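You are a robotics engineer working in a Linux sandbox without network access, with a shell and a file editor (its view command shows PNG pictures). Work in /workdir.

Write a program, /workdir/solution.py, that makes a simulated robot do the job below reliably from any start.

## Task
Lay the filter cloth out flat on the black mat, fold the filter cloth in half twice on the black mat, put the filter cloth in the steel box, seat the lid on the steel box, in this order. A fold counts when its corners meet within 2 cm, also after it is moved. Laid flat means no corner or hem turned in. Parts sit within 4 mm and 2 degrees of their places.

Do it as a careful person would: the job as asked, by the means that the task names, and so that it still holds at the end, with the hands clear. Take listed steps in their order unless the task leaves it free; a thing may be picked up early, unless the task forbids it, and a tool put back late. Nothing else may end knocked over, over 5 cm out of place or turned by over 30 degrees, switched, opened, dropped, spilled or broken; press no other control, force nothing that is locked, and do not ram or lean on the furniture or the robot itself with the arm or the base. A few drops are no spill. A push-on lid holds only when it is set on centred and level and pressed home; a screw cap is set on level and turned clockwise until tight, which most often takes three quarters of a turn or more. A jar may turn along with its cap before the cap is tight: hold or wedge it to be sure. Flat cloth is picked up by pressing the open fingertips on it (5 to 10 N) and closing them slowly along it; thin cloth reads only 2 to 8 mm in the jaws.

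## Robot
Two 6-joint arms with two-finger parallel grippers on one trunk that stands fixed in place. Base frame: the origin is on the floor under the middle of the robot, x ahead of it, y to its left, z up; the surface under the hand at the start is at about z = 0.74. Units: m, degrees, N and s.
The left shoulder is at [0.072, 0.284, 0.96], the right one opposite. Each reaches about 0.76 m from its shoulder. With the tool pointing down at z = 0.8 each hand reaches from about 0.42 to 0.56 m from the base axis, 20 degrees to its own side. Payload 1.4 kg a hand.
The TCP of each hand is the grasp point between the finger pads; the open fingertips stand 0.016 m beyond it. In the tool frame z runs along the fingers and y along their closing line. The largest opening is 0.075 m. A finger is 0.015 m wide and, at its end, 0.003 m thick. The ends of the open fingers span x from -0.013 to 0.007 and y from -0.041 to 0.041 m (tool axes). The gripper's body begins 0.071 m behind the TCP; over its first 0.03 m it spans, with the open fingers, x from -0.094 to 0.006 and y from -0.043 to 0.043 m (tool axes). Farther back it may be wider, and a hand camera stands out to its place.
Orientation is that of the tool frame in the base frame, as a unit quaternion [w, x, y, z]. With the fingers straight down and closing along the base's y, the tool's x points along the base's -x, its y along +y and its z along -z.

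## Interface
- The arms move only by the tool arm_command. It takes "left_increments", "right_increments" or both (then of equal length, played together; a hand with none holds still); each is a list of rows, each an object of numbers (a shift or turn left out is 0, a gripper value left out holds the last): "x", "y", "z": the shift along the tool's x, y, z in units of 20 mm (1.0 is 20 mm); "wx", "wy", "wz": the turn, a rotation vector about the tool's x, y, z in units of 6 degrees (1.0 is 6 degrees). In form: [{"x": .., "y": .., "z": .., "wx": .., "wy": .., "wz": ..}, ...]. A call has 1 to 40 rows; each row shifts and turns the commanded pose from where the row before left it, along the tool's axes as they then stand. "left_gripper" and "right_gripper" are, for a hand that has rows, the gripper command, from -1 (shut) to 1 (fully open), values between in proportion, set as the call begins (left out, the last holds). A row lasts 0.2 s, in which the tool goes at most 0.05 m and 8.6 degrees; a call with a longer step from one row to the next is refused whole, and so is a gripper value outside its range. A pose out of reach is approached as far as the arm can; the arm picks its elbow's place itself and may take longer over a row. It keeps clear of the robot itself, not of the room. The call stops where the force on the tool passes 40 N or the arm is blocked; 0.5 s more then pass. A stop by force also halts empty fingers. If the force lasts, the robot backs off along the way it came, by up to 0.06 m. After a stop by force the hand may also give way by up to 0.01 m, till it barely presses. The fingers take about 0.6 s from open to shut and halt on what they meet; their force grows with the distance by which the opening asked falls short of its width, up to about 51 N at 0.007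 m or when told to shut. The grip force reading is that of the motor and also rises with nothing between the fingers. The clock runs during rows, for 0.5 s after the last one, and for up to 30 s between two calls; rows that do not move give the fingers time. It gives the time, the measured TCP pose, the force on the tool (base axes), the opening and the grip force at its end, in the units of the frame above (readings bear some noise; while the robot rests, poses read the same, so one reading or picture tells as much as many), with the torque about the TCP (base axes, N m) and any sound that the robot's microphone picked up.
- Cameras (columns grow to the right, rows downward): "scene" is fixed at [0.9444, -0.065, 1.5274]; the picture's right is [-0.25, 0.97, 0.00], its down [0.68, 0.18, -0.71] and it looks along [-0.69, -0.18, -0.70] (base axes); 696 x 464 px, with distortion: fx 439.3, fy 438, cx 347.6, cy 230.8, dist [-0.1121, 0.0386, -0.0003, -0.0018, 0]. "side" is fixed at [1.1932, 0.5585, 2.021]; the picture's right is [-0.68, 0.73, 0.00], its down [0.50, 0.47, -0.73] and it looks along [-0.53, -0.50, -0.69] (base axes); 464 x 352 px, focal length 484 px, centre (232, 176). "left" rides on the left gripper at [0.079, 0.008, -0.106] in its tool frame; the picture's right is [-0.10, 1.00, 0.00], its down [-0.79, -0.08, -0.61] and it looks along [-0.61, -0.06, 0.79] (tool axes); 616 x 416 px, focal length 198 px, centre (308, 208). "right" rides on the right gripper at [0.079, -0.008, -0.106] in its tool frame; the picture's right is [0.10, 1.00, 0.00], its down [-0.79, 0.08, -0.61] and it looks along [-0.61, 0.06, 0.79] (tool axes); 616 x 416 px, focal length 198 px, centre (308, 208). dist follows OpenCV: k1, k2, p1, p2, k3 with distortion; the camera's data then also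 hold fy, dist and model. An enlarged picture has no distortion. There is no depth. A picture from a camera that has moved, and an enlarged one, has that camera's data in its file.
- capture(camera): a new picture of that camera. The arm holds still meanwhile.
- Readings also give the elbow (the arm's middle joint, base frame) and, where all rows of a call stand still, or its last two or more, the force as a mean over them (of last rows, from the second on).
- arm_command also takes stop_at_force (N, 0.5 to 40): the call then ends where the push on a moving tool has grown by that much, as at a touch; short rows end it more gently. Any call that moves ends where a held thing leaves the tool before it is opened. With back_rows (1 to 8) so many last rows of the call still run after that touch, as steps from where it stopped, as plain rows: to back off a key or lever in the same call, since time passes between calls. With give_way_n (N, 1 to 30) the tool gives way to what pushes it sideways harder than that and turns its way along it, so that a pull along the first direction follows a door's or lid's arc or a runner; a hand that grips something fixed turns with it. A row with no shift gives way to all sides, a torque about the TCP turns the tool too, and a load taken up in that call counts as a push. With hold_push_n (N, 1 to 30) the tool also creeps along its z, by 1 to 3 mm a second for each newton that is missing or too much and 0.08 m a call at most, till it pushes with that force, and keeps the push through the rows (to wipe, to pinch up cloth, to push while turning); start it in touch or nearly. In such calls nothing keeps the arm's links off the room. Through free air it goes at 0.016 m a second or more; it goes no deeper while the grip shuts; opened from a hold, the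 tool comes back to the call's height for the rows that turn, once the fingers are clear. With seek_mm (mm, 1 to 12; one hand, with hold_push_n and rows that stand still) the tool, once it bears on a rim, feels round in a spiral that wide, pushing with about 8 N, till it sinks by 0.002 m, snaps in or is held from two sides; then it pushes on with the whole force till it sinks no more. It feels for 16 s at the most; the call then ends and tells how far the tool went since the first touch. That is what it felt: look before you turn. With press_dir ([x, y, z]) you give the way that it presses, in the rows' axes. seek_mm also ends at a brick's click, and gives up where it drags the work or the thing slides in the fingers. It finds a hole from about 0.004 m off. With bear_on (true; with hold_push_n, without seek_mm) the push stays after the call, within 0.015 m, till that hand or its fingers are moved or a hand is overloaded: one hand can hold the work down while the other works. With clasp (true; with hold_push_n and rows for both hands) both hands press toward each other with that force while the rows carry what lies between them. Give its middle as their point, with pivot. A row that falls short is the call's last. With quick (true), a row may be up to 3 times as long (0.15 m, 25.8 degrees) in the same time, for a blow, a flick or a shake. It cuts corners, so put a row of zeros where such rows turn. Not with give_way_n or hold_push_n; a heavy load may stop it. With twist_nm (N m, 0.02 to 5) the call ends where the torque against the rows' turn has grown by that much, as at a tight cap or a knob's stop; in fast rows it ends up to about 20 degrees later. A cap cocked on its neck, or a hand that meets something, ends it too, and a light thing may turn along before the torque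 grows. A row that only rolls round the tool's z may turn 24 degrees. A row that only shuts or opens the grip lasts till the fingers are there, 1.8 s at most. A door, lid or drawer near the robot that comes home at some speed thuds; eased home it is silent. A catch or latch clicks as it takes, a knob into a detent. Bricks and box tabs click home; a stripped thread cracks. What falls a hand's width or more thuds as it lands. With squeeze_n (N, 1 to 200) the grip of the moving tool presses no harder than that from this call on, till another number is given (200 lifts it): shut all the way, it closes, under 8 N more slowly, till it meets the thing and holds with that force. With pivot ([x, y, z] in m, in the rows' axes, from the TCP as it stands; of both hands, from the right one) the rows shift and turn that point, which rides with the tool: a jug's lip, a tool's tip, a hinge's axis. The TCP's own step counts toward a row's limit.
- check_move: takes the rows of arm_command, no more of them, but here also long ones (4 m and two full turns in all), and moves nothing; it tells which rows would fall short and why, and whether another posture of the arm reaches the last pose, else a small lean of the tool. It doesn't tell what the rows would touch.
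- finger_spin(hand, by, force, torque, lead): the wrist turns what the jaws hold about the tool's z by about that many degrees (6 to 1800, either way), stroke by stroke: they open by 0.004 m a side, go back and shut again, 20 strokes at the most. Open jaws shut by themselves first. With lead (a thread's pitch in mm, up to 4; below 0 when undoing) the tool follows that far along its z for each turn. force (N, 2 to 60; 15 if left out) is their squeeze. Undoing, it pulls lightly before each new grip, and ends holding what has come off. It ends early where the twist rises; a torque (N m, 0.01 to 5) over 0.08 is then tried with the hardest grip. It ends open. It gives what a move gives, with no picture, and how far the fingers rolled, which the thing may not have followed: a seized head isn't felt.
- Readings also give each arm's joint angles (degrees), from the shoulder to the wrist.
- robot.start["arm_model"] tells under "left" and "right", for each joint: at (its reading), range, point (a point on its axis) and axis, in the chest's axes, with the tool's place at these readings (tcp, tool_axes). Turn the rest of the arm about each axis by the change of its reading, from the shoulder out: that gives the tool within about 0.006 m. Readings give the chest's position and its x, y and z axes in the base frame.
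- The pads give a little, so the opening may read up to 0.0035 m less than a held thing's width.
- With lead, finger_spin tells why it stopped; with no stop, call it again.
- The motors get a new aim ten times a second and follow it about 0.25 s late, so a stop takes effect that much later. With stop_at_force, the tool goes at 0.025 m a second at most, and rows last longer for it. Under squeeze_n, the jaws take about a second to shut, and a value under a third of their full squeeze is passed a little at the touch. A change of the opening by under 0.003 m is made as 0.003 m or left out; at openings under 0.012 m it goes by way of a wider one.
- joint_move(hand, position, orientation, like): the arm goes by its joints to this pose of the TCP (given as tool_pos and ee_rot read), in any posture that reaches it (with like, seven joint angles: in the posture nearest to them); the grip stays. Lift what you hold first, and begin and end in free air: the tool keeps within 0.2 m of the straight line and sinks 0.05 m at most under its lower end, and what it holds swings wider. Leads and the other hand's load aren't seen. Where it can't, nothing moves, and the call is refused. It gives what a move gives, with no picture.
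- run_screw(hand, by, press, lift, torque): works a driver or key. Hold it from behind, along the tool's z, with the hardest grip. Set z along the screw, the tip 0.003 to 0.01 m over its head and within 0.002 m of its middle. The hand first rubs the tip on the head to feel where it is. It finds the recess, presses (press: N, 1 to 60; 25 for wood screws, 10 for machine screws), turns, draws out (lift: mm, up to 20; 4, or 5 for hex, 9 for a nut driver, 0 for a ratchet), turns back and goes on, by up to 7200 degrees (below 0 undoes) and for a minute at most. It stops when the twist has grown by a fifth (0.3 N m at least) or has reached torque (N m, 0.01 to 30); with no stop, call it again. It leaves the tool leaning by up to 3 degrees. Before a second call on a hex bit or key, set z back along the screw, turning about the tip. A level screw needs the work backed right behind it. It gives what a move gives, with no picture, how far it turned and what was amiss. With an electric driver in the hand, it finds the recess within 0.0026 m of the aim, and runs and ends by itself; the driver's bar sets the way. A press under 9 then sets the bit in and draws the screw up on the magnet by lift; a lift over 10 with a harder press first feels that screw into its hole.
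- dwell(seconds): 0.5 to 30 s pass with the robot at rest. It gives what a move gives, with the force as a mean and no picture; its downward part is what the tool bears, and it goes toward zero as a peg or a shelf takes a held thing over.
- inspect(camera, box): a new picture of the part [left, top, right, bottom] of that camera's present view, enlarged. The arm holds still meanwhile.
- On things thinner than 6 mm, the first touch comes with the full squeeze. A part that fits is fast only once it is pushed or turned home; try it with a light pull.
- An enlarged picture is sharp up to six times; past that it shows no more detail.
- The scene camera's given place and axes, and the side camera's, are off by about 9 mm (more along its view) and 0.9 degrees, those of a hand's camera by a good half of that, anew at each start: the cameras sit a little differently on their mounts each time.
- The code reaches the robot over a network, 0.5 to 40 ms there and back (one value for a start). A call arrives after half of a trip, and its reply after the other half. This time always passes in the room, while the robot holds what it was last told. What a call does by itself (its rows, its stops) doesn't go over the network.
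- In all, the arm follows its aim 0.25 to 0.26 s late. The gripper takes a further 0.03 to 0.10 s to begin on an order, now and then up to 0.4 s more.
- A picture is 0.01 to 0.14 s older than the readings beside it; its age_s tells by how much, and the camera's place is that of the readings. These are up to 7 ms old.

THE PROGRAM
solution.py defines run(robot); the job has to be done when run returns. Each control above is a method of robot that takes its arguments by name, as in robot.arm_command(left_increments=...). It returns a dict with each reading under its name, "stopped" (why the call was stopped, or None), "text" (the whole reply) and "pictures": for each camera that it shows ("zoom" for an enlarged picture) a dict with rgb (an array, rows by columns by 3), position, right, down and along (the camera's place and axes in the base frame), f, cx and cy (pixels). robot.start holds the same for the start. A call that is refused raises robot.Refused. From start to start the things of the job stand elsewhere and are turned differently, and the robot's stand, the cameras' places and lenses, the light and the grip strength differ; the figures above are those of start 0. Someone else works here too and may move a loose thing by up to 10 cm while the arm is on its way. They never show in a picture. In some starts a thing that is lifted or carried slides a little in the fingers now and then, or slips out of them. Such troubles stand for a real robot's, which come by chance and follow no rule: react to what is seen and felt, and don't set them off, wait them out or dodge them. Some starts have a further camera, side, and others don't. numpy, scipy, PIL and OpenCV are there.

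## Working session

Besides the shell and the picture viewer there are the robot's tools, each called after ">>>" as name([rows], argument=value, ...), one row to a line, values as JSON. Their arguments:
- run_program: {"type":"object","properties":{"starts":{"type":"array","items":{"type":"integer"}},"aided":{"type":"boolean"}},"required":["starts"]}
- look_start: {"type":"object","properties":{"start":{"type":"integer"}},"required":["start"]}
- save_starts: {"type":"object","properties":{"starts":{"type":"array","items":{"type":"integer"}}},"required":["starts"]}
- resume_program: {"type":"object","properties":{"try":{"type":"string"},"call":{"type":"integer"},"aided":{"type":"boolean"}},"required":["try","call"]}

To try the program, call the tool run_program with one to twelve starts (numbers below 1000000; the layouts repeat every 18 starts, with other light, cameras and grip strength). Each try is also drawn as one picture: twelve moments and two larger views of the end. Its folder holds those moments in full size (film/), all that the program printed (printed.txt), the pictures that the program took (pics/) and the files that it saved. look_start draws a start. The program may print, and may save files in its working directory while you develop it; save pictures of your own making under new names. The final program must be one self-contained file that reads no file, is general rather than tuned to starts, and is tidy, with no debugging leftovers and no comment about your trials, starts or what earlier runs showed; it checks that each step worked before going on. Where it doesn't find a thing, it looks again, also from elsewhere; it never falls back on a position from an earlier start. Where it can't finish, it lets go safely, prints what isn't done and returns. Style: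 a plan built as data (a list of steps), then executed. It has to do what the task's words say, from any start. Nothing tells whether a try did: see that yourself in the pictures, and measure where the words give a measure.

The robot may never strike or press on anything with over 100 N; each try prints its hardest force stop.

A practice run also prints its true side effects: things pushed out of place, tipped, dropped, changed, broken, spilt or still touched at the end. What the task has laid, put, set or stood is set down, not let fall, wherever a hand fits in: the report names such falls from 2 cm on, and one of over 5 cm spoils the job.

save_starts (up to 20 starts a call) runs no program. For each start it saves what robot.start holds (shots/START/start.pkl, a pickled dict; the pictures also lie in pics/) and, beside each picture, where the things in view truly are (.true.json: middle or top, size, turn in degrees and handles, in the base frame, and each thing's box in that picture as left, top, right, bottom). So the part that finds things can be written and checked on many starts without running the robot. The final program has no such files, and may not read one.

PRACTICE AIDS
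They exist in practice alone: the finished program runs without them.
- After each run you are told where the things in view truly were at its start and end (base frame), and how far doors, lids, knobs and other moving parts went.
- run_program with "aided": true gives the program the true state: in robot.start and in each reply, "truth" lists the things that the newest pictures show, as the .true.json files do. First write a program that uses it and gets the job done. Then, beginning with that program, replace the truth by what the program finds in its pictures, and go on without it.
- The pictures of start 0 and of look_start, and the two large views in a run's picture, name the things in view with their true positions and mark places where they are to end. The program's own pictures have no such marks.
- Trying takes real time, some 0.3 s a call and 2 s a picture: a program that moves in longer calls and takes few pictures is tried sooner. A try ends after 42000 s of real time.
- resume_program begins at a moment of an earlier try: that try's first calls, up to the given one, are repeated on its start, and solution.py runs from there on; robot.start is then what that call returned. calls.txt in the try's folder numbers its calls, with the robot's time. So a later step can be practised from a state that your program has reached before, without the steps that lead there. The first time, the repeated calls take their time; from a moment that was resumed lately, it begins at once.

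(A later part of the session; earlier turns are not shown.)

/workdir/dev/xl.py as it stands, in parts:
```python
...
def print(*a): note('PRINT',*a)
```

>>> run_program(starts=[1,2,3,4,5,7,8,10,12,13,14,17], aided=true)

```text
start 1: the program ran to its end; ended at 458 s after 358 calls; force stops 0; side effects: none; picture: runs/020_start1/film.png
truly, at the start (base frame, m): filter cloth middle [0.336, 0.196, 0.759], its own corners [[0.384, 0.274, 0.742], [0.355, 0.116, 0.743], [0.354, 0.059, 0.743], [0.232, 0.208, 0.741]], 28% lying open; black mat top [0.43, -0.07, 0.742], turned -90.0 degrees; cloth box top [0.33, -0.387, 0.744], turned -90.0 degrees; steel lid middle [0.659, -0.388, 0.757], turned -176.0 degrees; steel box middle [0.33, -0.387, 0.765], turned -90.0 degrees
truly, at the end (base frame, m): filter cloth middle [0.332, -0.365, 0.751], its own corners [[0.286, -0.439, 0.748], [0.254, -0.442, 0.748], [0.248, -0.453, 0.746], [0.31, -0.444, 0.746]], 28% lying open; black mat top [0.43, -0.07, 0.742], turned -90.0 degrees; cloth box top [0.326, -0.385, 0.744], turned -90.0 degrees; steel lid middle [0.324, -0.384, 0.801], turned -180.0 degrees; steel box middle [0.326, -0.385, 0.765], turned -90.0 degrees

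start 2: the program ran to its end; ended at 449 s after 308 calls; force stops 0; side effects: none; picture: runs/020_start2/film.png
truly, at the start (base frame, m): filter cloth middle [0.433, 0.255, 0.755], its own corners [[0.466, 0.332, 0.743], [0.505, 0.214, 0.741], [0.466, 0.142, 0.741], [0.308, 0.277, 0.741]], 27% lying open; black mat top [0.53, -0.07, 0.742], turned -90.0 degrees; cloth box top [0.43, -0.387, 0.744], turned -90.0 degrees; steel lid middle [0.683, -0.403, 0.757], turned -106.0 degrees; steel box middle [0.43, -0.387, 0.765], turned -90.0 degrees
truly, at the end (base frame, m): filter cloth middle [0.402, -0.047, 0.746], its own corners [[0.537, 0.114, 0.743], [0.53, -0.199, 0.743], [0.394, -0.208, 0.749], [0.367, 0.109, 0.752]], 70% lying open; black mat top [0.53, -0.07, 0.742], turned -90.0 degrees; cloth box top [0.43, -0.387, 0.744], turned -90.0 degrees; steel lid middle [0.683, -0.403, 0.757], turned -106.0 degrees; steel box middle [0.43, -0.387, 0.765], turned -90.0 degrees

start 3: the program ran to its end; ended at 32 s after 54 calls; force stops 0; side effects: none; picture: runs/020_start3/film.png
truly, at the start (base frame, m): filter cloth middle [0.426, 0.22, 0.758], its own corners [[0.47, 0.3, 0.743], [0.491, 0.154, 0.742], [0.448, 0.093, 0.743], [0.374, 0.223, 0.744]], 27% lying open; black mat top [0.53, -0.07, 0.742], turned -90.0 degrees; cloth box top [0.43, -0.387, 0.744], turned -90.0 degrees; steel lid middle [0.705, -0.352, 0.758], turned -28.0 degrees; steel box middle [0.43, -0.387, 0.765], turned -90.0 degrees
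truly, at the end (base frame, m): filter cloth middle [0.426, 0.22, 0.758], its own corners [[0.47, 0.3, 0.743], [0.491, 0.154, 0.742], [0.448, 0.093, 0.743], [0.374, 0.223, 0.744]], 27% lying open; black mat top [0.53, -0.07, 0.742], turned -90.0 degrees; cloth box top [0.43, -0.387, 0.744], turned -90.0 degrees; steel lid middle [0.705, -0.352, 0.758], turned -28.0 degrees

start 4: the program ran to its end; ended at 432 s after 296 calls; force stops 1, the hardest at 40 N; side effects: none; picture: runs/020_start4/film.png
truly, at the start (base frame, m): filter cloth middle [0.426, 0.224, 0.759], its own corners [[0.469, 0.3, 0.742], [0.477, 0.153, 0.749], [0.457, 0.109, 0.743], [0.357, 0.251, 0.741]], 27% lying open; black mat top [0.53, -0.07, 0.742], turned -90.0 degrees; cloth box top [0.43, -0.387, 0.744], turned -90.0 degrees; steel lid middle [0.706, -0.343, 0.758], turned 3.0 degrees; steel box middle [0.43, -0.387, 0.765], turned -90.0 degrees
truly, at the end (base frame, m): filter cloth middle [0.418, -0.046, 0.748], its own corners [[0.357, 0.117, 0.76], [0.368, -0.182, 0.743], [0.577, -0.191, 0.751], [0.503, -0.021, 0.751]], 60% lying open; black mat top [0.53, -0.07, 0.742], turned -90.0 degrees; cloth box top [0.425, -0.386, 0.744], turned -90.0 degrees; steel lid middle [0.706, -0.343, 0.758], turned 3.0 degrees; steel box middle [0.425, -0.386, 0.765], turned -90.0 degrees

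start 5: the program ran to its end; ended at 444 s after 352 calls; force stops 1, the hardest at 40 N; side effects: none; picture: runs/020_start5/film.png
truly, at the start (base frame, m): filter cloth middle [0.428, 0.245, 0.755], its own corners [[0.451, 0.319, 0.742], [0.494, 0.209, 0.741], [0.464, 0.128, 0.743], [0.287, 0.281, 0.741]], 29% lying open; black mat top [0.48, -0.02, 0.742], turned -90.0 degrees; cloth box top [0.38, -0.337, 0.744], turned -90.0 degrees; steel lid middle [0.647, -0.348, 0.757], turned 171.0 degrees; steel box middle [0.38, -0.337, 0.765], turned -90.0 degrees
truly, at the end (base frame, m): filter cloth middle [0.452, 0.019, 0.744], its own corners [[0.586, -0.145, 0.743], [0.293, -0.139, 0.743], [0.297, 0.184, 0.745], [0.598, 0.167, 0.743]], 96% lying open; black mat top [0.48, -0.02, 0.742], turned -90.0 degrees; cloth box top [0.38, -0.337, 0.744], turned -90.0 degrees; steel lid middle [0.647, -0.348, 0.757], turned 171.0 degrees; steel box middle [0.38, -0.337, 0.765], turned -90.0 degrees

start 7: the program ran to its end; ended at 432 s after 314 calls; force stops 0; side effects: none; picture: runs/020_start7/film.png
truly, at the start (base frame, m): filter cloth middle [0.343, 0.367, 0.756], its own corners [[0.364, 0.458, 0.742], [0.421, 0.341, 0.741], [0.404, 0.249, 0.741], [0.205, 0.378, 0.741]], 30% lying open; black mat top [0.43, 0.03, 0.742], turned -90.0 degrees; cloth box top [0.33, -0.287, 0.744], turned -90.0 degrees; steel lid middle [0.623, -0.29, 0.757], turned -103.0 degrees; steel box middle [0.33, -0.287, 0.765], turned -90.0 degrees
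truly, at the end (base frame, m): filter cloth middle [0.442, 0.043, 0.744], its own corners [[0.602, 0.204, 0.743], [0.584, -0.103, 0.743], [0.294, -0.118, 0.755], [0.286, 0.186, 0.75]], 97% lying open; black mat top [0.43, 0.03, 0.742], turned -90.0 degrees; cloth box top [0.33, -0.287, 0.744], turned -90.0 degrees; steel lid middle [0.623, -0.29, 0.757], turned -103.0 degrees; steel box middle [0.33, -0.287, 0.765], turned -90.0 degrees

start 8: the program ran to its end; ended at 478 s after 337 calls; force stops 0; side effects: none; picture: runs/020_start8/film.png
truly, at the start (base frame, m): filter cloth middle [0.433, 0.312, 0.757], its own corners [[0.473, 0.395, 0.742], [0.509, 0.26, 0.744], [0.479, 0.2, 0.743], [0.339, 0.329, 0.741]], 28% lying open; black mat top [0.48, 0.03, 0.742], turned -90.0 degrees; cloth box top [0.38, -0.287, 0.744], turned -90.0 degrees; steel lid middle [0.678, -0.251, 0.758], turned -132.0 degrees; steel box middle [0.38, -0.287, 0.765], turned -90.0 degrees
truly, at the end (base frame, m): filter cloth middle [0.364, 0.039, 0.745], its own corners [[0.297, -0.115, 0.762], [0.285, 0.193, 0.747], [0.292, 0.205, 0.744], [0.284, -0.119, 0.743]], 50% lying open; black mat top [0.48, 0.03, 0.742], turned -90.0 degrees; cloth box top [0.38, -0.287, 0.744], turned -90.0 degrees; steel lid middle [0.678, -0.251, 0.758], turned -132.0 degrees; steel box middle [0.38, -0.287, 0.765], turned -90.0 degrees

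start 10: the program ran to its end; ended at 463 s after 351 calls; force stops 0; side effects: none; picture: runs/020_start10/film.png
truly, at the start (base frame, m): filter cloth middle [0.313, 0.327, 0.757], its own corners [[0.341, 0.419, 0.743], [0.386, 0.278, 0.741], [0.375, 0.209, 0.743], [0.198, 0.303, 0.741]], 27% lying open; black mat top [0.43, 0.03, 0.742], turned -90.0 degrees; cloth box top [0.33, -0.287, 0.744], turned -90.0 degrees; steel lid middle [0.639, -0.254, 0.758], turned 104.0 degrees; steel box middle [0.33, -0.287, 0.765], turned -90.0 degrees
truly, at the end (base frame, m): filter cloth middle [0.342, 0.059, 0.746], its own corners [[0.259, -0.097, 0.757], [0.272, -0.092, 0.743], [0.278, 0.223, 0.743], [0.271, 0.218, 0.754]], 50% lying open; black mat top [0.43, 0.03, 0.742], turned -90.0 degrees; cloth box top [0.319, -0.29, 0.744], turned -90.0 degrees; steel lid middle [0.639, -0.254, 0.758], turned 104.0 degrees; steel box middle [0.319, -0.29, 0.765], turned -90.0 degrees

start 12: the program ran to its end; ended at 454 s after 334 calls; force stops 6, the hardest at 53 N; side effects: none; picture: runs/020_start12/film.png
truly, at the start (base frame, m): filter cloth middle [0.421, 0.213, 0.758], its own corners [[0.411, 0.322, 0.744], [0.511, 0.198, 0.753], [0.506, 0.154, 0.751], [0.361, 0.16, 0.743]], 28% lying open; black mat top [0.48, -0.02, 0.742], turned -90.0 degrees; cloth box top [0.38, -0.337, 0.744], turned -90.0 degrees; steel lid middle [0.667, -0.355, 0.757], turned -13.0 degrees; steel box middle [0.38, -0.337, 0.765], turned -90.0 degrees
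truly, at the end (base frame, m): filter cloth middle [0.383, -0.091, 0.748], its own corners [[0.302, -0.149, 0.743], [0.307, -0.151, 0.743], [0.322, -0.116, 0.748], [0.31, -0.194, 0.743]], 28% lying open; black mat top [0.48, -0.02, 0.742], turned -90.0 degrees; cloth box top [0.38, -0.338, 0.744], turned -90.0 degrees; steel lid middle [0.667, -0.355, 0.757], turned -13.0 degrees; steel box middle [0.38, -0.338, 0.765], turned -90.0 degrees

start 13: the program ran to its end; ended at 446 s after 351 calls; force stops 0; side effects: none; picture: runs/020_start13/film.png
truly, at the start (base frame, m): filter cloth middle [0.429, 0.252, 0.758], its own corners [[0.464, 0.34, 0.743], [0.502, 0.197, 0.741], [0.467, 0.133, 0.743], [0.354, 0.272, 0.741]], 25% lying open; black mat top [0.48, -0.02, 0.742], turned -90.0 degrees; cloth box top [0.38, -0.337, 0.744], turned -90.0 degrees; steel lid middle [0.643, -0.302, 0.758], turned -8.0 degrees; steel box middle [0.38, -0.337, 0.765], turned -90.0 degrees
truly, at the end (base frame, m): filter cloth middle [0.407, -0.324, 0.759], its own corners [[0.309, -0.369, 0.758], [0.354, -0.373, 0.769], [0.406, -0.391, 0.751], [0.469, -0.259, 0.769]], 23% lying open; black mat top [0.48, -0.02, 0.742], turned -90.0 degrees; cloth box top [0.385, -0.344, 0.744], turned -91.0 degrees; steel lid middle [0.386, -0.346, 0.804], turned -1.0 degrees; steel box middle [0.385, -0.344, 0.765], turned -91.0 degrees

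start 14: the program ran to its end; ended at 468 s after 317 calls; force stops 0; side effects: none; picture: runs/020_start14/film.png
truly, at the start (base frame, m): filter cloth middle [0.302, 0.295, 0.757], its own corners [[0.348, 0.389, 0.743], [0.377, 0.239, 0.759], [0.358, 0.192, 0.741], [0.203, 0.298, 0.741]], 29% lying open; black mat top [0.43, -0.07, 0.742], turned -90.0 degrees; cloth box top [0.33, -0.387, 0.744], turned -90.0 degrees; steel lid middle [0.608, -0.395, 0.757], turned 176.0 degrees; steel box middle [0.33, -0.387, 0.765], turned -90.0 degrees
truly, at the end (base frame, m): filter cloth middle [0.377, -0.145, 0.747], its own corners [[0.304, -0.218, 0.743], [0.305, -0.212, 0.746], [0.293, -0.24, 0.743], [0.438, -0.09, 0.764]], 28% lying open; black mat top [0.43, -0.07, 0.742], turned -90.0 degrees; cloth box top [0.33, -0.387, 0.744], turned -90.0 degrees; steel lid middle [0.608, -0.395, 0.757], turned 176.0 degrees; steel box middle [0.33, -0.387, 0.765], turned -90.0 degrees

start 17: the program ran to its end; ended at 445 s after 333 calls; force stops 0; side effects: none; picture: runs/020_start17/film.png
truly, at the start (base frame, m): filter cloth middle [0.399, 0.304, 0.757], its own corners [[0.391, 0.382, 0.743], [0.477, 0.292, 0.741], [0.479, 0.201, 0.743], [0.255, 0.291, 0.741]], 29% lying open; black mat top [0.48, 0.03, 0.742], turned -90.0 degrees; cloth box top [0.38, -0.287, 0.744], turned -90.0 degrees; steel lid middle [0.642, -0.254, 0.758], turned -76.0 degrees; steel box middle [0.38, -0.287, 0.765], turned -90.0 degrees
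truly, at the end (base frame, m): filter cloth middle [0.37, -0.145, 0.77], its own corners [[0.281, -0.143, 0.743], [0.327, -0.093, 0.743], [0.344, -0.179, 0.756], [0.313, -0.158, 0.747]], 21% lying open; black mat top [0.48, 0.03, 0.742], turned -90.0 degrees; cloth box top [0.38, -0.287, 0.744], turned -90.0 degrees; steel lid middle [0.642, -0.254, 0.758], turned -76.0 degrees; steel box middle [0.38, -0.287, 0.765], turned -90.0 degrees
```

```bash
cd /workdir; cut -c1-260 runs/020_start1/notes.txt; tail -22 runs/020_start3/notes.txt | cut -c1-200
```

```text
[0 0s] 1 {'wide': 0.03, 'long': 0.035, 'fill': 0.8, 'corner': 1}
[12 14s] #### find the box and the lid 1
[19 17s] knob [909, 909, 840, 610, 614, 674, 768]
[19 17s] box score 3.429
[26 23s] == area 0.0253 open 0.280 top 0.804 [[-46, 344, 0], [-75, 186, 1], [-76, 129, 1], [-198, 278, -1]] D [57, 154, 161, 166, 193, 217]
[26 23s] quad sides [207, 199, 85, 145] bulge [30, 11, 1, 7] blunt [2, 0, 2, 0] angle [89, 87, 86, 129]
[26 23s] #### lay the cloth out flat 1
[31 33s]  miss [1, 0]
[31 33s] press l [-77. 130.] in 114 face 24 tilt 0 z-1 off 1,0 F10 |
[32 36s]   swept w17 lag 7 z0.1
[34 37s]    held l w17 z10 pinch 25 tool [[2, -3, -10]]
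[45 55s] == area 0.0354 open 0.380 top 0.772 [[132, -99, 1], [24, -47, 1], [-97, 230, 16], [62, -40, 16]] D [41, 93, 120, 303, 313, 401]
[45 55s] #### lay the cloth out flat 2
[45 55s] hem cost 4.986
[51 64s]  miss [-5, -1] [-2, 0]
[51 64s] press l [-94. 235.] in -32 face 58 tilt 0 z-3 off -5,-1 F6 | press r [ 22. -46.] in 77 face -13 tilt 0 z1 off -2,0 F8 |
[52 67s]   swept w22 lag 3 z-1.8 w25 lag 10 z3.1
[55 68s]    held l w22 z11 pinch 29 tool [[-3, 0, 0]] r w25 z6 pinch 22 tool [[-4, 0, -2]]
[58 76s] taut 0.280 flips [np.False_, np.False_] [-13, -32]
[61 82s]    laid l w22 z12 pinch 29 tool [[-4, -1, -2]] r w22 z14 pinch 22 tool [[-5, 0, -2]]
[62 84s] !! right hand out of reach, approached as far as the arm can: row 1 (row 1: the arm can't take that pose from this posture; short by 
[64 86s] anchor right True
[71 90s] == area 0.0962 open 0.920 top 0.770 [[192, -126, 6], [-126, -119, 5], [-133, 179, 24], [160, 198, 1]] D [295, 299, 318, 326, 427, 446]
[71 90s] quad sides [285, 325, 325, 283] bulge [1, 7, 11, 3] blunt [1, 2, 2, 9] angle [96, 88, 93, 97]
[71 90s] #### lay the cloth out flat 3
[71 90s] hem cost 1.871
[77 100s]  miss [2, -3] [5, 5]
[80 104s]  miss [-6, -5]
[80 104s] press l [160. 199.] in -127 face -37 tilt 16 z0 off 2,-2 F6 | press r [ 194. -123.] in 138 face 48 tilt 22 z3 off -6,-5 F6 |
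[81 108s]   swept w22 lag 6 z2.2 w20 lag 9 z5.3
[84 110s]    held l w22 z5 pinch 26 tool [[-3, 0, 2]] r w17 z13 pinch 23 tool [[10, -2, -2]]
[86 115s] taut 0.296 flips [np.True_, np.True_] [-8, -3]
[89 120s]    laid l w20 z12 pinch 26 tool [[-1, 1, -1]] r w17 z15 pinch 23 tool [[14, -3, -3]]
[98 128s] == area 0.1043 open 0.990 top 0.753 [[-129, -133, 3], [182, -112, 11], [185, 197, 1], [-128, 177, 9]] D [309, 310, 312, 314, 424, 456]
[98 128s] quad sides [323, 286, 326, 316] bulge [6, 2, 27, 1] blunt [11, 1, 1, 1] angle [93, 97, 129, 96]
[98 128s] #### lay the cloth out flat 4
[98 128s] hem cost 4.330
[106 139s]  miss [-5, -1] [-4, 3]
[106 139s] press l [-139.  193.] in -43 face 47 tilt 0 z-2 off -5,-1 F8 | press r [-138. -133.] in 46 face 136 tilt 0 z0 off -4,3 F14 |
[107 142s]   swept w17 lag 7 z-0.9 w20 lag 8 z0.8
[110 143s]    held l w17 z10 pinch 25 tool [[6, 0, -14]] r w20 z11 pinch 24 tool [[5, -4, 0]]
[112 150s] taut 0.296 flips [np.False_, np.False_] [-2, -1]
[115 155s]    laid l w17 z12 pinch 25 tool [[5, 0, -17]] r w17 z13 pinch 24 tool [[7, -3, 2]]
[124 162s] == area 0.1045 open 0.990 top 0.753 [[-126, -134, 9], [185, -108, 11], [181, 203, 1], [-140, 183, 8]] D [311, 312, 317, 322, 436, 456]
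[124 162s] quad sides [322, 286, 327, 323] bulge [6, 2, 27, 2] blunt [9, 1, 0, 8] angle [91, 92, 128, 90]
[124 162s] #### lay the cloth out flat 5
[124 162s] hem cost 4.659
[130 172s]  miss [1, -4] [3, 2]
[130 172s] press l [182. 201.] in -133 face -43 tilt 22 z0 off 1,-4 F6 | press r [196. -88.] in 156 face 66 tilt 30 z3 off 3,2 F9 |
[131 176s]   swept w20 lag 5 z2.7 w25 lag 13 z4.5
[134 177s]    held l w20 z6 pinch 27 tool [[-1, 0, 2]] r w25 z9 pinch 19 tool [[8, -2, -18]]
[137 184s] taut 0.286 flips [np.True_, np.True_] [-2, -21]
[140 190s]    laid l w20 z18 pinch 27 tool [[-1, 1, -2]] r w25 z15 pinch 19 tool [[9, -3, -18]]
[141 191s] !! right hand out of reach, approached as far as the arm can: row 1 (row 1: the arm can't take that pose from this posture; short by 
[143 194s] anchor right True
[150 198s] == area 0.1047 open 1.000 top 0.754 [[184, -148, 2], [-133, -131, 5], [-130, 178, 12], [188, 173, 1]] D [309, 317, 318, 321, 442, 453]
[150 198s] quad sides [303, 318, 312, 311] bulge [6, 2, 11, 19] blunt [1, 0, 2, 0] angle [121, 104, 92, 123]
[150 198s] #### lay the cloth out flat 6
[150 198s] hem cost 1.625
[156 207s]  miss [0, -2] [2, 3]
[156 207s] press l [191. 172.] in -141 face -51 tilt 26 z3 off 0,-2 F5 | press r [ 186. -147.] in 133 face 43 tilt 18 z2 off 2,3 F9 |
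[157 210s]   swept w17 lag 9 z2.9 w17 lag 10 z2.2
[160 212s]    held l w17 z6 pinch 23 tool [[2, 1, 3]] r w17 z8 pinch 22 tool [[3, 0, -7]]
[163 218s] taut 0.312 flips [np.True_, np.True_] [6, 2]
[166 224s]    laid l w17 z19 pinch 23 tool [[2, 1, 0]] r w17 z15 pinch 22 tool [[5, -2, -8]]
[167 225s] !! right hand out of reach, approached as far as the arm can: row 1 (row 1: the arm can't take that pose from this posture; short by 
[169 228s] anchor right True
[176 232s] == area 0.1054 open 1.000 top 0.753 [[-129, -131, 3], [188, -124, 7], [196, 190, 1], [-119, 183, 7]] D [314, 314, 315, 317, 434, 457]
[176 232s] quad sides [325, 316, 323, 318] bulge [4, 3, 6, 2] blunt [9, 0, 13, 1] angle [90, 93, 94, 101]
[176 232s] #### lay the cloth out flat 7
[176 232s] hem cost 2.961
[182 242s]  miss [0, -2] [2, 3]
[182 242s] press l [200. 188.] in -135 face -45 tilt 26 z2 off -0,-2 F9 | press r [ 199. -130.] in 134 face 44 tilt 24 z3 off 2,3 F11 |
[183 245s]   swept w20 lag 7 z3.2 w17 lag 8 z3.2
[186 247s]    held l w20 z10 pinch 25 tool [[5, 0, 3]] r w17 z15 pinch 24 tool [[0, -1, -8]]
[189 253s] taut 0.308 flips [np.True_, np.True_] [0, 1]
[192 259s]    laid l w17 z19 pinch 25 tool [[4, 0, -1]] r w17 z15 pinch 24 tool [[1, -2, -9]]
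[193 261s] !! right hand out of reach, approached as far as the arm can: row 1 (row 1: the arm can't take that pose from this posture; short by 
[195 264s] anchor right True
[202 268s] == area 0.1043 open 0.990 top 0.751 [[193, -141, 5], [-130, -126, 4], [-123, 185, 9], [195, 180, 1]] D [311, 318, 321, 323, 446, 454]
[202 268s] quad sides [308, 316, 321, 313] bulge [6, 4, 5, 11] blunt [7, 0, 2, 3] angle [94, 105, 95, 91]
[202 268s] shape [325, 327] fill 2.063
[202 268s] quad sides [308, 316, 321, 313] bulge [6, 4, 5, 11] blunt [7, 0, 2, 3] angle [94, 105, 95, 91]
[202 268s] #### fold the cloth in half 1
[202 268s] fold plan 2.749
[208 280s]  miss [3, -3] [2, 3]
[208 280s] press l [199. 177.] in -154 face -64 tilt 34 z3 off 3,-3 F8 | press r [ 195. -139.] in 146 face 56 tilt 26 z3 off 2,3 F7 |
[209 284s]   swept w17 lag 13 z3.3 w14 lag 14 z3.1
[212 285s]    held l w17 z13 pinch 19 tool [[5, 0, 1]] r w14 z15 pinch 18 tool [[3, -1, 1]]
[215 294s] folded [-3, 1, -1] [2, 1, 1] goals [-110, 183] [-127, -130] tips [-101, 170] [-111, -118] lean [-0.66, -0.64] [-0.65, -0.7]
[217 294s]    down l w17 z9 pinch 19 tool [[6, 0, -2]] r w14 z11 pinch 18 tool [[6, 0, 0]]
[226 301s] == area 0.0520 open 0.510 top 0.756 [[-116, -130, 11], [-129, -127, 4], [-123, 186, 8], [-102, 176, 11]] D [15, 23, 304, 306, 313, 316]
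[226 301s] shape [161, 327] fill 1.028
[226 301s] shape [161, 327] fill 1.028
[226 301s] #### fold the cloth in half again 1
[226 301s] fold plan 7.779 7.976
[232 317s]  miss [0, -2] [-1, -3]
[232 317s] press l [ 42. 187.] in -138 face -48 tilt 12 z1 off -0,-2 F9 | press r [-119.  194.] in -44 face 46 tilt 36 z6 off -1,-3 F8 |
[233 320s]   swept w25 lag 7 z1.2 w25 lag 10 z5.6
[236 321s]    held l w25 z12 pinch 29 tool [[88, -83, -3], [88, -90, -2]] r w25 z12 pinch 26 tool [[1, -3, -4], [5, -2, -9]]
[237 321s]   left behind 0.000
[238 321s]   left behind 0.000
[242 336s] !! right hand out of reach, approached as far as the arm can: row 2 (row 2: the arm would meet the robot's body; short by 0.004 m and
[243 337s] folded [-5, 1, -1] [7, 4, 4] goals [32, -141] [-126, -131] tips [17, -128] [-108, -116] lean [0.44, -0.72] [-0.32, -0.67]
[245 337s]    down l w25 z13 pinch 29 tool [[101, 81, -3], [103, 85, -6]] r w25 z18 pinch 26 tool [[1, 0, -5], [4, 1, -9]]
[248 346s] anchor right True
[255 351s] == area 0.0239 open 0.260 top 0.770 [[-117, -128, 5], [-129, -129, 6], [-127, -133, 11], [-106, -153, 1]] D [7, 12, 13, 28, 31, 34]
[255 351s] shape [156, 165] fill 0.944
[255 351s] boxed [0, 0, 0, 0] [1, 56, 0, 93]
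[255 351s] shape [156, 165] fill 0.944
[255 351s] #### put the cloth in the box 1
[255 351s] box plan [(0.7, -48, 0), (0.8, -48, 1), (0.9, 132, -1)]
[260 361s]  miss [-3, 1]
[260 361s] press r [-128. -133.] in 42 face -48 tilt 0 z3 off -3,1 F15 |
[261 364s]   swept w25 lag 23 z0.1
[263 366s]    held r w25 z11 pinch 21 tool [[-5, 2, 2], [2, 1, -6], [-10, 1, 0], [-34, -17, 5]]
[264 366s]   left behind 0.000
[266 370s]    hanging r w22 z268 pinch 21 tool [[-7, 0, -2], [5, 1, -6], [-13, 2, 14], [-11, -12, 41]]
[272 376s]    laid in r w22 z20 pinch 21 tool [[2, 2, -6], [-10, 2, -2], [-23, 10, 12], [-44, 20, 20]]
[280 385s] == area 0.0181 open 0.280 top 0.790 [[-141, -370, 6], [-172, -372, 6], [-178, -382, 4], [-117, -375, 4]] D [12, 25, 31, 39, 55, 61]
[280 385s] boxed [176, 201, 146, 306] [0, 0, 0, 0]
[280 385s] #### seat the lid on the box 1
[280 385s] knob tilt 32
[286 390s]    before grip | true-box [329.  -1.] 4.0d z-44.0 tilt 0 | thought [ 0.4 -1.1] -0.4d z-1.4 sl[-0.  -0.4] | seen [ 0.2 -0.4] -0.2d z-0.7 sl[ 0.1 -0.3]
[297 401s]    carried | true-box [191.   3.] 1.0d z26.0 tilt 0 | thought [-0.2 -2. ] -0.5d z-0.3 sl[0.  0.2] | seen [ 0.3 -0.5] -0.1d z-2.1 sl[-0.   0.7]
[297 401s] box score 3.237
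[297 401s]    beside None
[297 401s] PRINT seat the lid on the box: the box is not where it was
[307 413s] == area 0.0176 open 0.280 top 0.790 [[-141, -370, 6], [-172, -372, 6], [-178, -382, 4], [-117, -375, 4]] D [12, 25, 31, 39, 55, 61]
[307 413s] knob [952, 938, 901, 596, 611, 619, 551]
[307 413s] #### seat the lid on the box 2
[307 413s] knob tilt 12
[313 419s]    before grip | true-box [236. -25.] -1.0d z-44.0 tilt 0 | thought [ 0.5 -0.8] 0.2d z-1.5 sl[-0.2 -0.2] | seen [ 0.6 -2.1] 0.2d z-0.1 sl[ 0.  -1.5]
[322 428s]    carried | true-box [189.   0.] 0.0d z22.0 tilt 1 | thought [1.7 1.3] -0.0d z0.7 sl[-0.4  0.2] | seen [ 0.3 -0.9] -0.0d z-1.6 sl[-0.5  0.2]
[322 428s]    beside [-0.  -0.7] 0.2d z-0.0 sl[-0.  -0.1]
[327 431s]    carried | true-box [0. 3.] 0.0d z29.0 tilt 0 | thought [-1.4 -2.6] 0.4d z-2.9 sl[-0.2  0.2] | seen [-0.3  0.2] 0.6d z-0.3 sl[-0.7  0.7]
[327 431s]    under lid [-0.3 -1. ] 0.1d z-0.1 sl[-0. -0.]
[332 436s]    unloaded | true-box [ 2. -2.] 0.0d z3.0 tilt 2 | thought [-0.6 -1.6] 0.1d z-0.6 sl[ 0.1 -0.1] | aim [3, -3] box [-100, -317]
[334 437s]    drawn 2.5 | true-box [ 2. -1.] 0.0d z3.0 tilt 2 | thought [-2.7  0.7] 0.5d z-1.0 sl[-0.4  0.4] | aim [3, -3] box [-100, -317]
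[336 439s]    drawn 3.5 | true-box [ 2. -1.] 0.0d z3.0 tilt 2 | thought [-3.1  0.9] 0.5d z-1.0 sl[-0.5  0.4] | aim [3, -3] box [-100, -317]
[338 440s]    drawn 4.2 | true-box [1. 0.] 0.0d z3.0 tilt 2 | thought [-3.8  1. ] 0.3d z-1.1 sl[-0.8  0.7] | aim [3, -3] box [-100, -317]
[340 442s]    drawn 5 | true-box [-2.  1.] 0.0d z0.0 tilt 0 | thought [-4.3  2.5] 0.4d z-1.8 sl[-2.4  1.6] | aim [7, -5] box [-104, -315]
[348 448s] == area 0.0000 open 0.280 top 0.788 [[-144, -369, 6], [-176, -372, 6], [-182, -383, 4], [-120, -374, 4]] D [13, 25, 32, 41, 56, 63]
[348 448s] knob [682, 615, 599, 653, 771, 787, 781]
[348 448s]    THINGS lid [0.6 0.1] -0.2d z-0.2 sl[-0.3  0.1] 0.105 box [ 4.  -2.7] 0.2d z-0.0 sl[-0.  -0.1]
[358 457s]    END | true-box [-2.  1.] 0.0d z0.0 tilt 0 | thought [0.6 0.1] -0.2d z-0.2 sl[-0.3  0.1] | seen [0.3 0.1] -0.0d z-0.5 sl[-0.1  0.3]
[358 457s]    ridges 0.000 None None None
[358 457s]    ridges 0.000 None 0.000 0.000
[358 457s] LEFT []
[0 0s] 3 {'wide': 0.03, 'long': 0.035, 'fill': 0.8, 'corner': 1}
[12 13s] #### find the box and the lid 1
[19 16s] knob [938, 938, 861, 455, 714, 761, 765]
[19 16s] box score 3.535
[26 22s] == area 0.0238 open 0.270 top 0.803 [[-60, 370, 1], [-39, 224, 0], [-82, 163, 1], [-156, 293, 2]] D [75, 123, 136, 148, 150, 208]
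[26 22s] #### make room for the cloth 1
[26 22s] PRINT make room for the cloth: the lid is out of reach
[33 25s] == area 0.0238 open 0.270 top 0.803 [[-60, 370, 1], [-39, 224, 0], [-82, 163, 1], [-156, 293, 2]] D [75, 123, 136, 148, 150, 208]
[33 25s] #### make room for the cloth 2
[33 25s] PRINT make room for the cloth: the lid is out of reach
[40 27s] == area 0.0238 open 0.270 top 0.803 [[-60, 370, 1], [-39, 224, 0], [-82, 163, 1], [-156, 293, 2]] D [75, 123, 136, 148, 150, 208]
[40 27s] #### make room for the cloth 3
[40 27s] PRINT make room for the cloth: the lid is out of reach
[47 29s] == area 0.0238 open 0.270 top 0.803 [[-60, 370, 1], [-39, 224, 0], [-82, 163, 1], [-156, 293, 2]] D [75, 123, 136, 148, 150, 208]
[47 29s] #### make room for the cloth 4
[47 29s] PRINT make room for the cloth: the lid is out of reach
[54 31s] == area 0.0237 open 0.270 top 0.803 [[-60, 370, 1], [-39, 224, 0], [-82, 163, 1], [-156, 293, 2]] D [75, 123, 136, 148, 150, 208]
[54 31s] LEFT ['make room for the cloth', 'lay the cloth out flat', 'fold the cloth in half', 'fold the cloth in half again', 'put the cloth in the box', 'seat the lid on the box']
```

View /workdir/runs/020_start1/film.png

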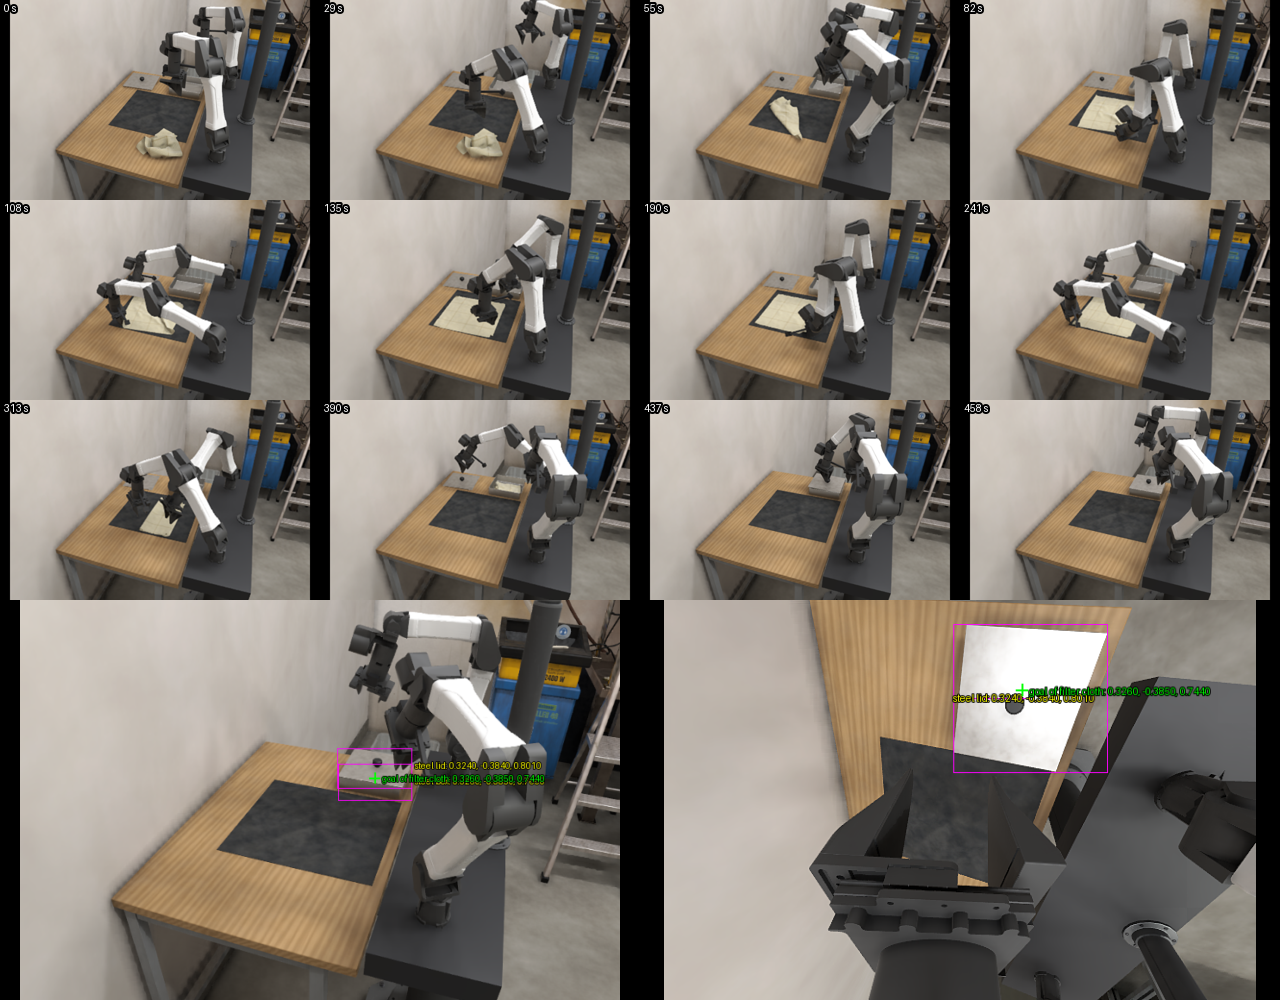

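```bash
cd /workdir && cat > dev/cond.py <<'E'
import sys,re
for run in sys.argv[1:]:
    out=[]; 
    for l in open(f'/workdir/runs/{run}/notes.txt'):
        m=re.match(r'\[(\d+) (\d+)s\] (.*)',l)
        if not m: out.append(l.rstrip()[:100]); continue
        n,t,s=m.groups()
        if s.startswith('####'):
            w=s.split(); tag={'lay':'S','find':'F','make':'P','put':'BOX','seat':'LID'}.get(w[1],'F2' if 'again' in s else 'F1'); cur=f'{tag}@{n}'; out.append(cur)
        elif s.startswith('== area'):
            o=re.search(r'open ([\d.]+)',s); D=re.search(r'D (\[.*\])',s)
            if o:
                D=eval(D.group(1)); out[-1]+=f'={float(o.group(1))*100:.0f}'+(f'{D[:2]}' if out[-1].startswith('F1') else f'{D}' if out[-1].startswith(('F2','BOX')) else '')
        elif s.startswith('PRINT'): out[-1]+='<'+s.split(': ')[-1][:28]+'>'
        elif 'aim failed' in s: out[-1]+='(aim)'
        elif s.startswith('!!') and 'out of reach' not in s: out[-1]+='{'+s[3:50]+'}'
        elif s.startswith('taut'): out[-1]+='h'
        elif s.strip().startswith('held'): out[-1]+='.'
    print(run[3:],' '.join(out).replace(', ',','))
E
python3 dev/cond.py 020_start{2,4,5,7,8,10,12,13,14,17}
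```

```text
_start2 F@12=27 S@26.=33 S@45.h=71 S@71..h=100 F1@107{stopped in row 3 (left hand): the held thing le}..=52[16,45] F2@145.<a corner was lost on the way>=26[22,49,62,63,98,104] S@176.=21 S@195..=25 S@225.=20 S@244.=23 S@263.=43 S@282.h=70
_start4 F@12=27 S@26.=45 S@45.h=37 S@70.h=82 S@95.h=100 F1@123..=54[22,38] F2@163.=30[35,52,56,138,160,173] BOX@190.=33[71,137,147,156,200,278] S@215{stopped in row 3 (right hand): the force on the}..=26 S@247.=27 S@269.h=60
_start5 F@12=29 S@26.=47 S@48.h=67 S@74.h=98 S@99.{stopped in row 5 (right hand): the force on the}.{stopped in row 8 (right hand): the held thing l}.=93 S@152.h=99 S@182...=98 S@230.h=99 F1@255...<the corners cannot be taken>=99[315,315] F1@301...<the corners cannot be taken>=96[293,301]
_start7 F@12=30 S@26.=30 S@45.h=60 S@70.h=80 S@97.h=81 S@122.=41 S@141.h=50 S@169.h=98 F1@194.=52[9,24] S@220.h=51 S@244.=33 S@263.h=57 S@289.h=97
_start8 F@12=28 S@26.=45 S@45.h=87 S@72.h=87 S@97.h=98 F1@127..=51[10,27] S@166.=24 S@185.=26 S@204.=27 S@223.=38 S@242.h=79 S@269.h=98 F1@295..=50[14,23]
_start10 F@12=27 S@26.=37 S@45.h=54 S@72.h=68 S@99.h=77 S@127.=33 S@146..{stopped in row 9 (right hand): the held thing l}.{stopped in row 14 (right hand): the arm was blo}=35 S@194=35 S@208...=36 S@261.h=73 S@288{stopped in row 14 (right hand): the arm was blo}=73 S@298.h=98 F1@325.=50[14,20]
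_start12 F@12=28 S@26.=42 S@45.h=80 S@71.h=94 S@96.h=99 F1@122..=50[9,19] F2@157.=28[5,39,40,42,45,78] BOX@183{stopped in row 11 (right hand): the force on th}.{stopped in row 10 (right hand): the force on th}.=28[5,39,40,42,45,79] BOX@226.{stopped in row 10 (right hand): the force on th}.=28[5,38,39,43,46,79] BOX@269{stopped in row 11 (right hand): the force on th}.=28[5,38,39,43,46,79] BOX@294{stopped in row 11 (right hand): the force on th}.{stopped in row 10 (right hand): the force on th}.=28[5,38,39,43,46,79]
_start13 F@12=25 S@26.=33 S@45.h=44 S@72.h=49 S@98.h=81 S@123.=56 S@142.h=71 S@167.h=98 S@194.h=98 F1@219.=52[18,23] F2@245.=28[22,35,53,182,194,211] BOX@271.=23[46,58,99,147,162,195] LID@296=23
_start14 F@12=29 S@26.=46 S@45.h=65 S@70.h=98 S@95{stopped in row 3 (left hand): the held thing le}...h=100 S@148..h=99 S@190..h=98 F1@226.=50[14,20] F2@249.=27[7,23,28,184,187,209] BOX@276{stopped in row 4 (right hand): the held thing l}...<the folded cloth cannot be t>=28[7,25,31,181,186,210]
_start17 F@12=29 S@26.=42 S@45.=35 S@64.h=59 S@90.h=99 F1@116...<the corners cannot be taken>=98[294,301] S@162.h=99 S@187...=98 S@231.h=99 F1@256.=53[21,28] F2@282.=29[24,27,41,139,151,158] BOX@308.=21[36,39,67,68,74,89]
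```

```bash
cd /workdir && for r in 4 13 14 17 12 2; do echo "--- $r"; awk '/#### fold the cloth in half 1/{p=1} /#### (put|lay)/{if(p)exit} p' runs/020_start$r/notes.txt | grep -v -e 'miss' -e 'shape' -e 'quad' -e boxed -e 'anchor' -e 'out of reach' | cut -c1-220 | sed 's/^\[\([0-9]*\) [0-9]*s\]/\1/; s/, /,/g; s/  */ /g'; done
```

```text
--- 4
123 #### fold the cloth in half 1
123 fold plan 2.835
134 press l [112. 185.] in -151 face -61 tilt 34 z-1 off 2,-5 F7 | press r [ 100. -136.] in 132 face 42 tilt 22 z3 off 3,3 F2 |
135 swept w0 lag 16 z0.1 w22 lag 7 z1.5
138 held l w0 z16 pinch 16 tool [[11,15,7]] r w22 z5 pinch 25 tool [[-8,2,6]]
146 press l [109. 181.] in -151 face -61 tilt 36 z2 off 1,-3 F3 |
147 swept w18 lag 19 z4.1
149 held l w18 z10 pinch 13 tool [[13,-7,-5]]
152 folded [2,0,0] [-5,2,1] goals [-217,199] [-222,-123] tips [-203,186] [-213,-109] lean [-0.66,-0.62] [-0.63,-0.73]
154 down l w16 z10 pinch 13 tool [[7,3,-1]] r w22 z11 pinch 25 tool [[-1,-4,5]]
163 == area 0.0557 open 0.540 top 0.758 [[-213,-104,1],[-169,213,-1],[-203,202,13],[-229,-96,13]] D [22,38,299,306,315,320]
163 #### fold the cloth in half again 1
163 fold plan 13.564 9.810
169 press l [-245. -113.] in 27 face -63 tilt 36 z-0 off -1,7 F7 | press r [ -67. -123.] in 132 face 42 tilt 12 z-0 off 2,6 F5 |
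170 swept w20 lag 7 z-0.2 w22 lag 6 z-0.0
173 held l w20 z8 pinch 29 tool [[-15,5,-10],[-14,3,14]] r w22 z12 pinch 30 tool [[92,77,6],[87,95,-10]]
174 left behind 0.000
175 left behind 0.000
179 folded [-1,-1,0] [-7,-2,-2] goals [-202,206] [-36,193] tips [-192,193] [-55,180] lean [-0.87,-0.45] [0.28,-0.85]
181 down l w20 z14 pinch 29 tool [[18,9,-14],[-22,-4,-13]] r w22 z12 pinch 30 tool [[-10,-82,-42],[98,-55,39]]
190 == area 0.0300 open 0.300 top 0.770 [[-91,100,15],[-169,213,-1],[-217,199,13],[-186,244,-1]] D [35,52,56,138,160,173]
--- 13
219 #### fold the cloth in half 1
219 fold plan 1.596
227 press l [126. 195.] in -132 face -42 tilt 22 z0 off -0,-1 F8 | press r [ 136. -126.] in 135 face 45 tilt 22 z1 off 0,4 F10 |
228 swept w18 lag 7 z3.0 w21 lag 6 z1.0
231 held l w18 z24 pinch 25 tool [[-2,-2,-14]] r w21 z14 pinch 26 tool [[1,1,2]]
234 folded [3,-2,3] [-3,0,0] goals [-197,188] [-193,-127] tips [-181,174] [-184,-115] lean [-0.57,-0.73] [-0.56,-0.73]
236 down l w18 z13 pinch 25 tool [[5,-14,2]] r w21 z10 pinch 26 tool [[-3,-2,-1]]
245 == area 0.0516 open 0.520 top 0.760 [[-186,-135,2],[-188,-118,18],[-203,185,7],[-186,182,1]] D [18,23,300,304,317,320]
245 #### fold the cloth in half again 1
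245 fold plan 11.090 18.583
251 press l [-39. 194.] in -135 face -45 tilt 12 z-1 off 1,-4 F10 | press r [-197. 197.] in -30 face 60 tilt 36 z4 off -2,-5 F8 |
252 swept w27 lag 6 z1.1 w18 lag 9 z4.2
255 held l w27 z10 pinch 30 tool [[85,-80,-4],[100,-77,6]] r w18 z8 pinch 27 tool [[-5,-3,-4],[-1,13,6]]
256 left behind 0.000
257 left behind 0.000
260 folded [0,0,3] [4,1,3] goals [-42,-131] [-185,-131] tips [-53,-120] [-170,-118] lean [0.26,-0.86] [-0.77,-0.62]
262 down l w27 z17 pinch 30 tool [[93,67,5],[-62,92,-63]] r w18 z17 pinch 27 tool [[-10,1,-6],[13,14,-7]]
271 == area 0.0269 open 0.280 top 0.778 [[-187,-135,1],[-189,-117,13],[-177,-168,8],[-49,0,17]] D [22,35,53,182,194,211]
--- 14
226 #### fold the cloth in half 1
226 fold plan 2.564
232 press l [193. 182.] in -133 face -43 tilt 24 z-0 off 2,-6 F6 | press r [ 195. -130.] in 153 face 63 tilt 28 z2 off 1,2 F7 |
233 swept w18 lag 7 z1.4 w24 lag 13 z3.6
236 held l w14 z9 pinch 25 tool [[-1,-1,-11]] r w24 z9 pinch 19 tool [[5,-2,-6]]
238 folded [0,1,0] [1,2,0] goals [-131,176] [-129,-148] tips [-119,164] [-116,-133] lean [-0.59,-0.7] [-0.62,-0.75]
240 down l w14 z10 pinch 25 tool [[1,-4,0]] r w21 z10 pinch 19 tool [[5,-1,-9]]
249 == area 0.0506 open 0.500 top 0.770 [[-126,-148,1],[-123,-140,12],[-142,167,11],[-122,166,8]] D [14,20,306,308,314,316]
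249 #### fold the cloth in half again 1
249 fold plan 6.971 12.501
255 press l [ 7. 180.] in -132 face -42 tilt 12 z-0 off 1,-4 F8 | press r [-144. 158.] in -18 face 72 tilt 24 z3 off -2,-4 F11 |
256 swept w24 lag 7 z1.1 w18 lag 11 z2.8
259 held l w24 z11 pinch 29 tool [[82,-66,2],[80,-91,8]] r w18 z10 pinch 25 tool [[-1,10,0],[-24,3,12]]
260 left behind 0.000
261 left behind 0.000
265 folded [1,-2,0] [-4,0,-1] goals [22,-147] [-133,-152] tips [11,-138] [-128,-139] lean [0.38,-0.75] [-0.45,-0.87]
267 down l w24 z14 pinch 29 tool [[-42,70,-85],[102,73,16]] r w18 z13 pinch 25 tool [[-4,-3,1],[-8,-9,8]]
276 == area 0.0265 open 0.270 top 0.770 [[-126,-148,1],[-126,-144,7],[-136,-169,1],[9,-20,22]] D [7,23,28,184,187,209]
--- 17
116 #### fold the cloth in half 1
116 fold plan 2.744
122 press l [141. 185.] in -149 face -59 tilt 22 z-1 off -0,-0 F10 | press r [ 140. -130.] in 138 face 48 tilt 28 z3 off 3,2 F8 |
123 swept w0 lag 10 z2.4 w0 lag 9 z3.5
126 held l w0 z6 pinch 22 tool [[-2,9,5]] r w0 z7 pinch 23 tool [[2,-14,3]]
135 press l [123. 186.] in -149 face -59 tilt 20 z2 off -2,2 F1 | press r [ 150. -122.] in 138 face 48 tilt 32 z4 off 0,3 F9 |
136 swept w17 lag 11 z0.5 w0 lag 16 z3.4
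139 held l w17 z6 pinch 21 tool [[-15,3,6]] r w0 z11 pinch 16 tool [[12,-9,1]]
147 press r [ 148. -126.] in 138 face 48 tilt 34 z6 off -1,3 F9 |
148 swept w0 lag 16 z3.4
150 held r w0 z23 pinch 16 tool [[17,-12,12]]
153 PRINT fold the cloth in half: the corners cannot be taken
162 == area 0.1028 open 0.980 top 0.762 [[143,-131,1],[-180,-141,1],[-182,182,1],[112,168,1]] D [294,301,323,323,425,451]
--- 12
122 #### fold the cloth in half 1
122 fold plan 2.175
128 press l [136. 195.] in -132 face -42 tilt 20 z1 off -0,3 F2 | press r [ 147. -126.] in 137 face 47 tilt 26 z2 off 2,3 F10 |
129 swept w19 lag 8 z1.2 w0 lag 9 z2.9
132 held l w19 z31 pinch 24 tool [[3,-1,-6]] r w0 z7 pinch 23 tool [[0,1,3]]
140 press r [ 149. -118.] in 137 face 47 tilt 28 z4 off 2,1 F7 |
141 swept w18 lag 16 z2.7
143 held r w18 z11 pinch 16 tool [[2,0,-13]]
146 folded [4,-1,1] [0,1,2] goals [-184,189] [-180,-135] tips [-166,176] [-167,-120] lean [-0.57,-0.74] [-0.6,-0.72]
148 down l w19 z11 pinch 24 tool [[1,3,-5]] r w18 z12 pinch 16 tool [[-1,-1,-16]]
157 == area 0.0507 open 0.500 top 0.757 [[-183,-132,1],[-174,-131,1],[-170,195,1],[-179,182,11]] D [9,19,313,314,326,327]
157 #### fold the cloth in half again 1
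157 fold plan 8.187 8.242
163 press l [-23. 193.] in -131 face -41 tilt 12 z-1 off 0,-5 F6 | press r [-185. 208.] in -32 face 58 tilt 36 z3 off -1,-3 F8 |
164 swept w24 lag 8 z0.3 w18 lag 10 z3.4
167 held l w24 z10 pinch 28 tool [[108,-64,3],[98,-82,-8]] r w18 z10 pinch 26 tool [[3,-2,-12],[-1,7,11]]
168 left behind 0.000
169 left behind 0.000
172 folded [-1,-1,0] [0,0,0] goals [-26,-131] [-181,-131] tips [-39,-122] [-170,-119] lean [0.2,-0.88] [-0.67,-0.7]
174 down l w24 z14 pinch 28 tool [[74,111,8],[99,84,34]] r w14 z14 pinch 26 tool [[1,-1,-14],[17,0,4]]
183 == area 0.0265 open 0.280 top 0.776 [[-178,-129,1],[-173,-131,1],[-158,-95,6],[-166,-172,1]] D [5,39,40,42,45,78]
--- 2
107 #### fold the cloth in half 1
107 fold plan 7.873
116 press l [113. 195.] in -148 face -58 tilt 36 z2 off 2,-7 F6 | press r [ 116. -127.] in 118 face 28 tilt 26 z4 off -1,1 F5 |
117 swept w8 lag 9 z5.2 w20 lag 7 z3.7
118 !! stopped in row 3 (left hand): the held thing left the tool; the commanded pose is now the measured one
120 held l w0 z21 pinch 23 tool [[12,21,12]] r w20 z15 pinch 25 tool [[0,-3,5]]
128 press l [113. 192.] in -148 face -58 tilt 40 z6 off 2,-1 F1 |
129 swept w16 lag 11 z6.0
131 held l w16 z20 pinch 21 tool [[6,1,2]]
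134 folded [-1,-2,1] [-4,5,2] goals [-211,200] [-209,-123] tips [-199,185] [-200,-106] lean [-0.64,-0.58] [-0.68,-0.66]
136 down l w16 z11 pinch 21 tool [[4,1,-3]] r w20 z12 pinch 25 tool [[-3,-1,2]]
145 == area 0.0517 open 0.520 top 0.758 [[-205,201,16],[-239,-94,15],[-206,-122,1],[-198,202,2]] D [16,45,297,299,323,324]
145 #### fold the cloth in half again 1
145 fold plan 8.307 4.802
151 press l [-242. -88.] in 33 face -57 tilt 24 z1 off -0,8 F8 | press r [ -73. -127.] in 131 face 41 tilt 12 z1 off 0,4 F10 |
152 swept w20 lag 9 z0.8 w24 lag 9 z1.5
155 held l w20 z11 pinch 27 tool [[-3,-14,-3],[-40,-17,24]] r w24 z11 pinch 27 tool [[95,61,5],[89,106,6]]
156 left behind 0.000
157 left behind 0.000
164 PRINT fold the cloth in half again: a corner was lost on the way
176 == area 0.0247 open 0.260 top 0.776 [[-218,203,11],[-164,171,17],[-173,110,23],[-198,202,1]] D [22,49,62,63,98,104]
```

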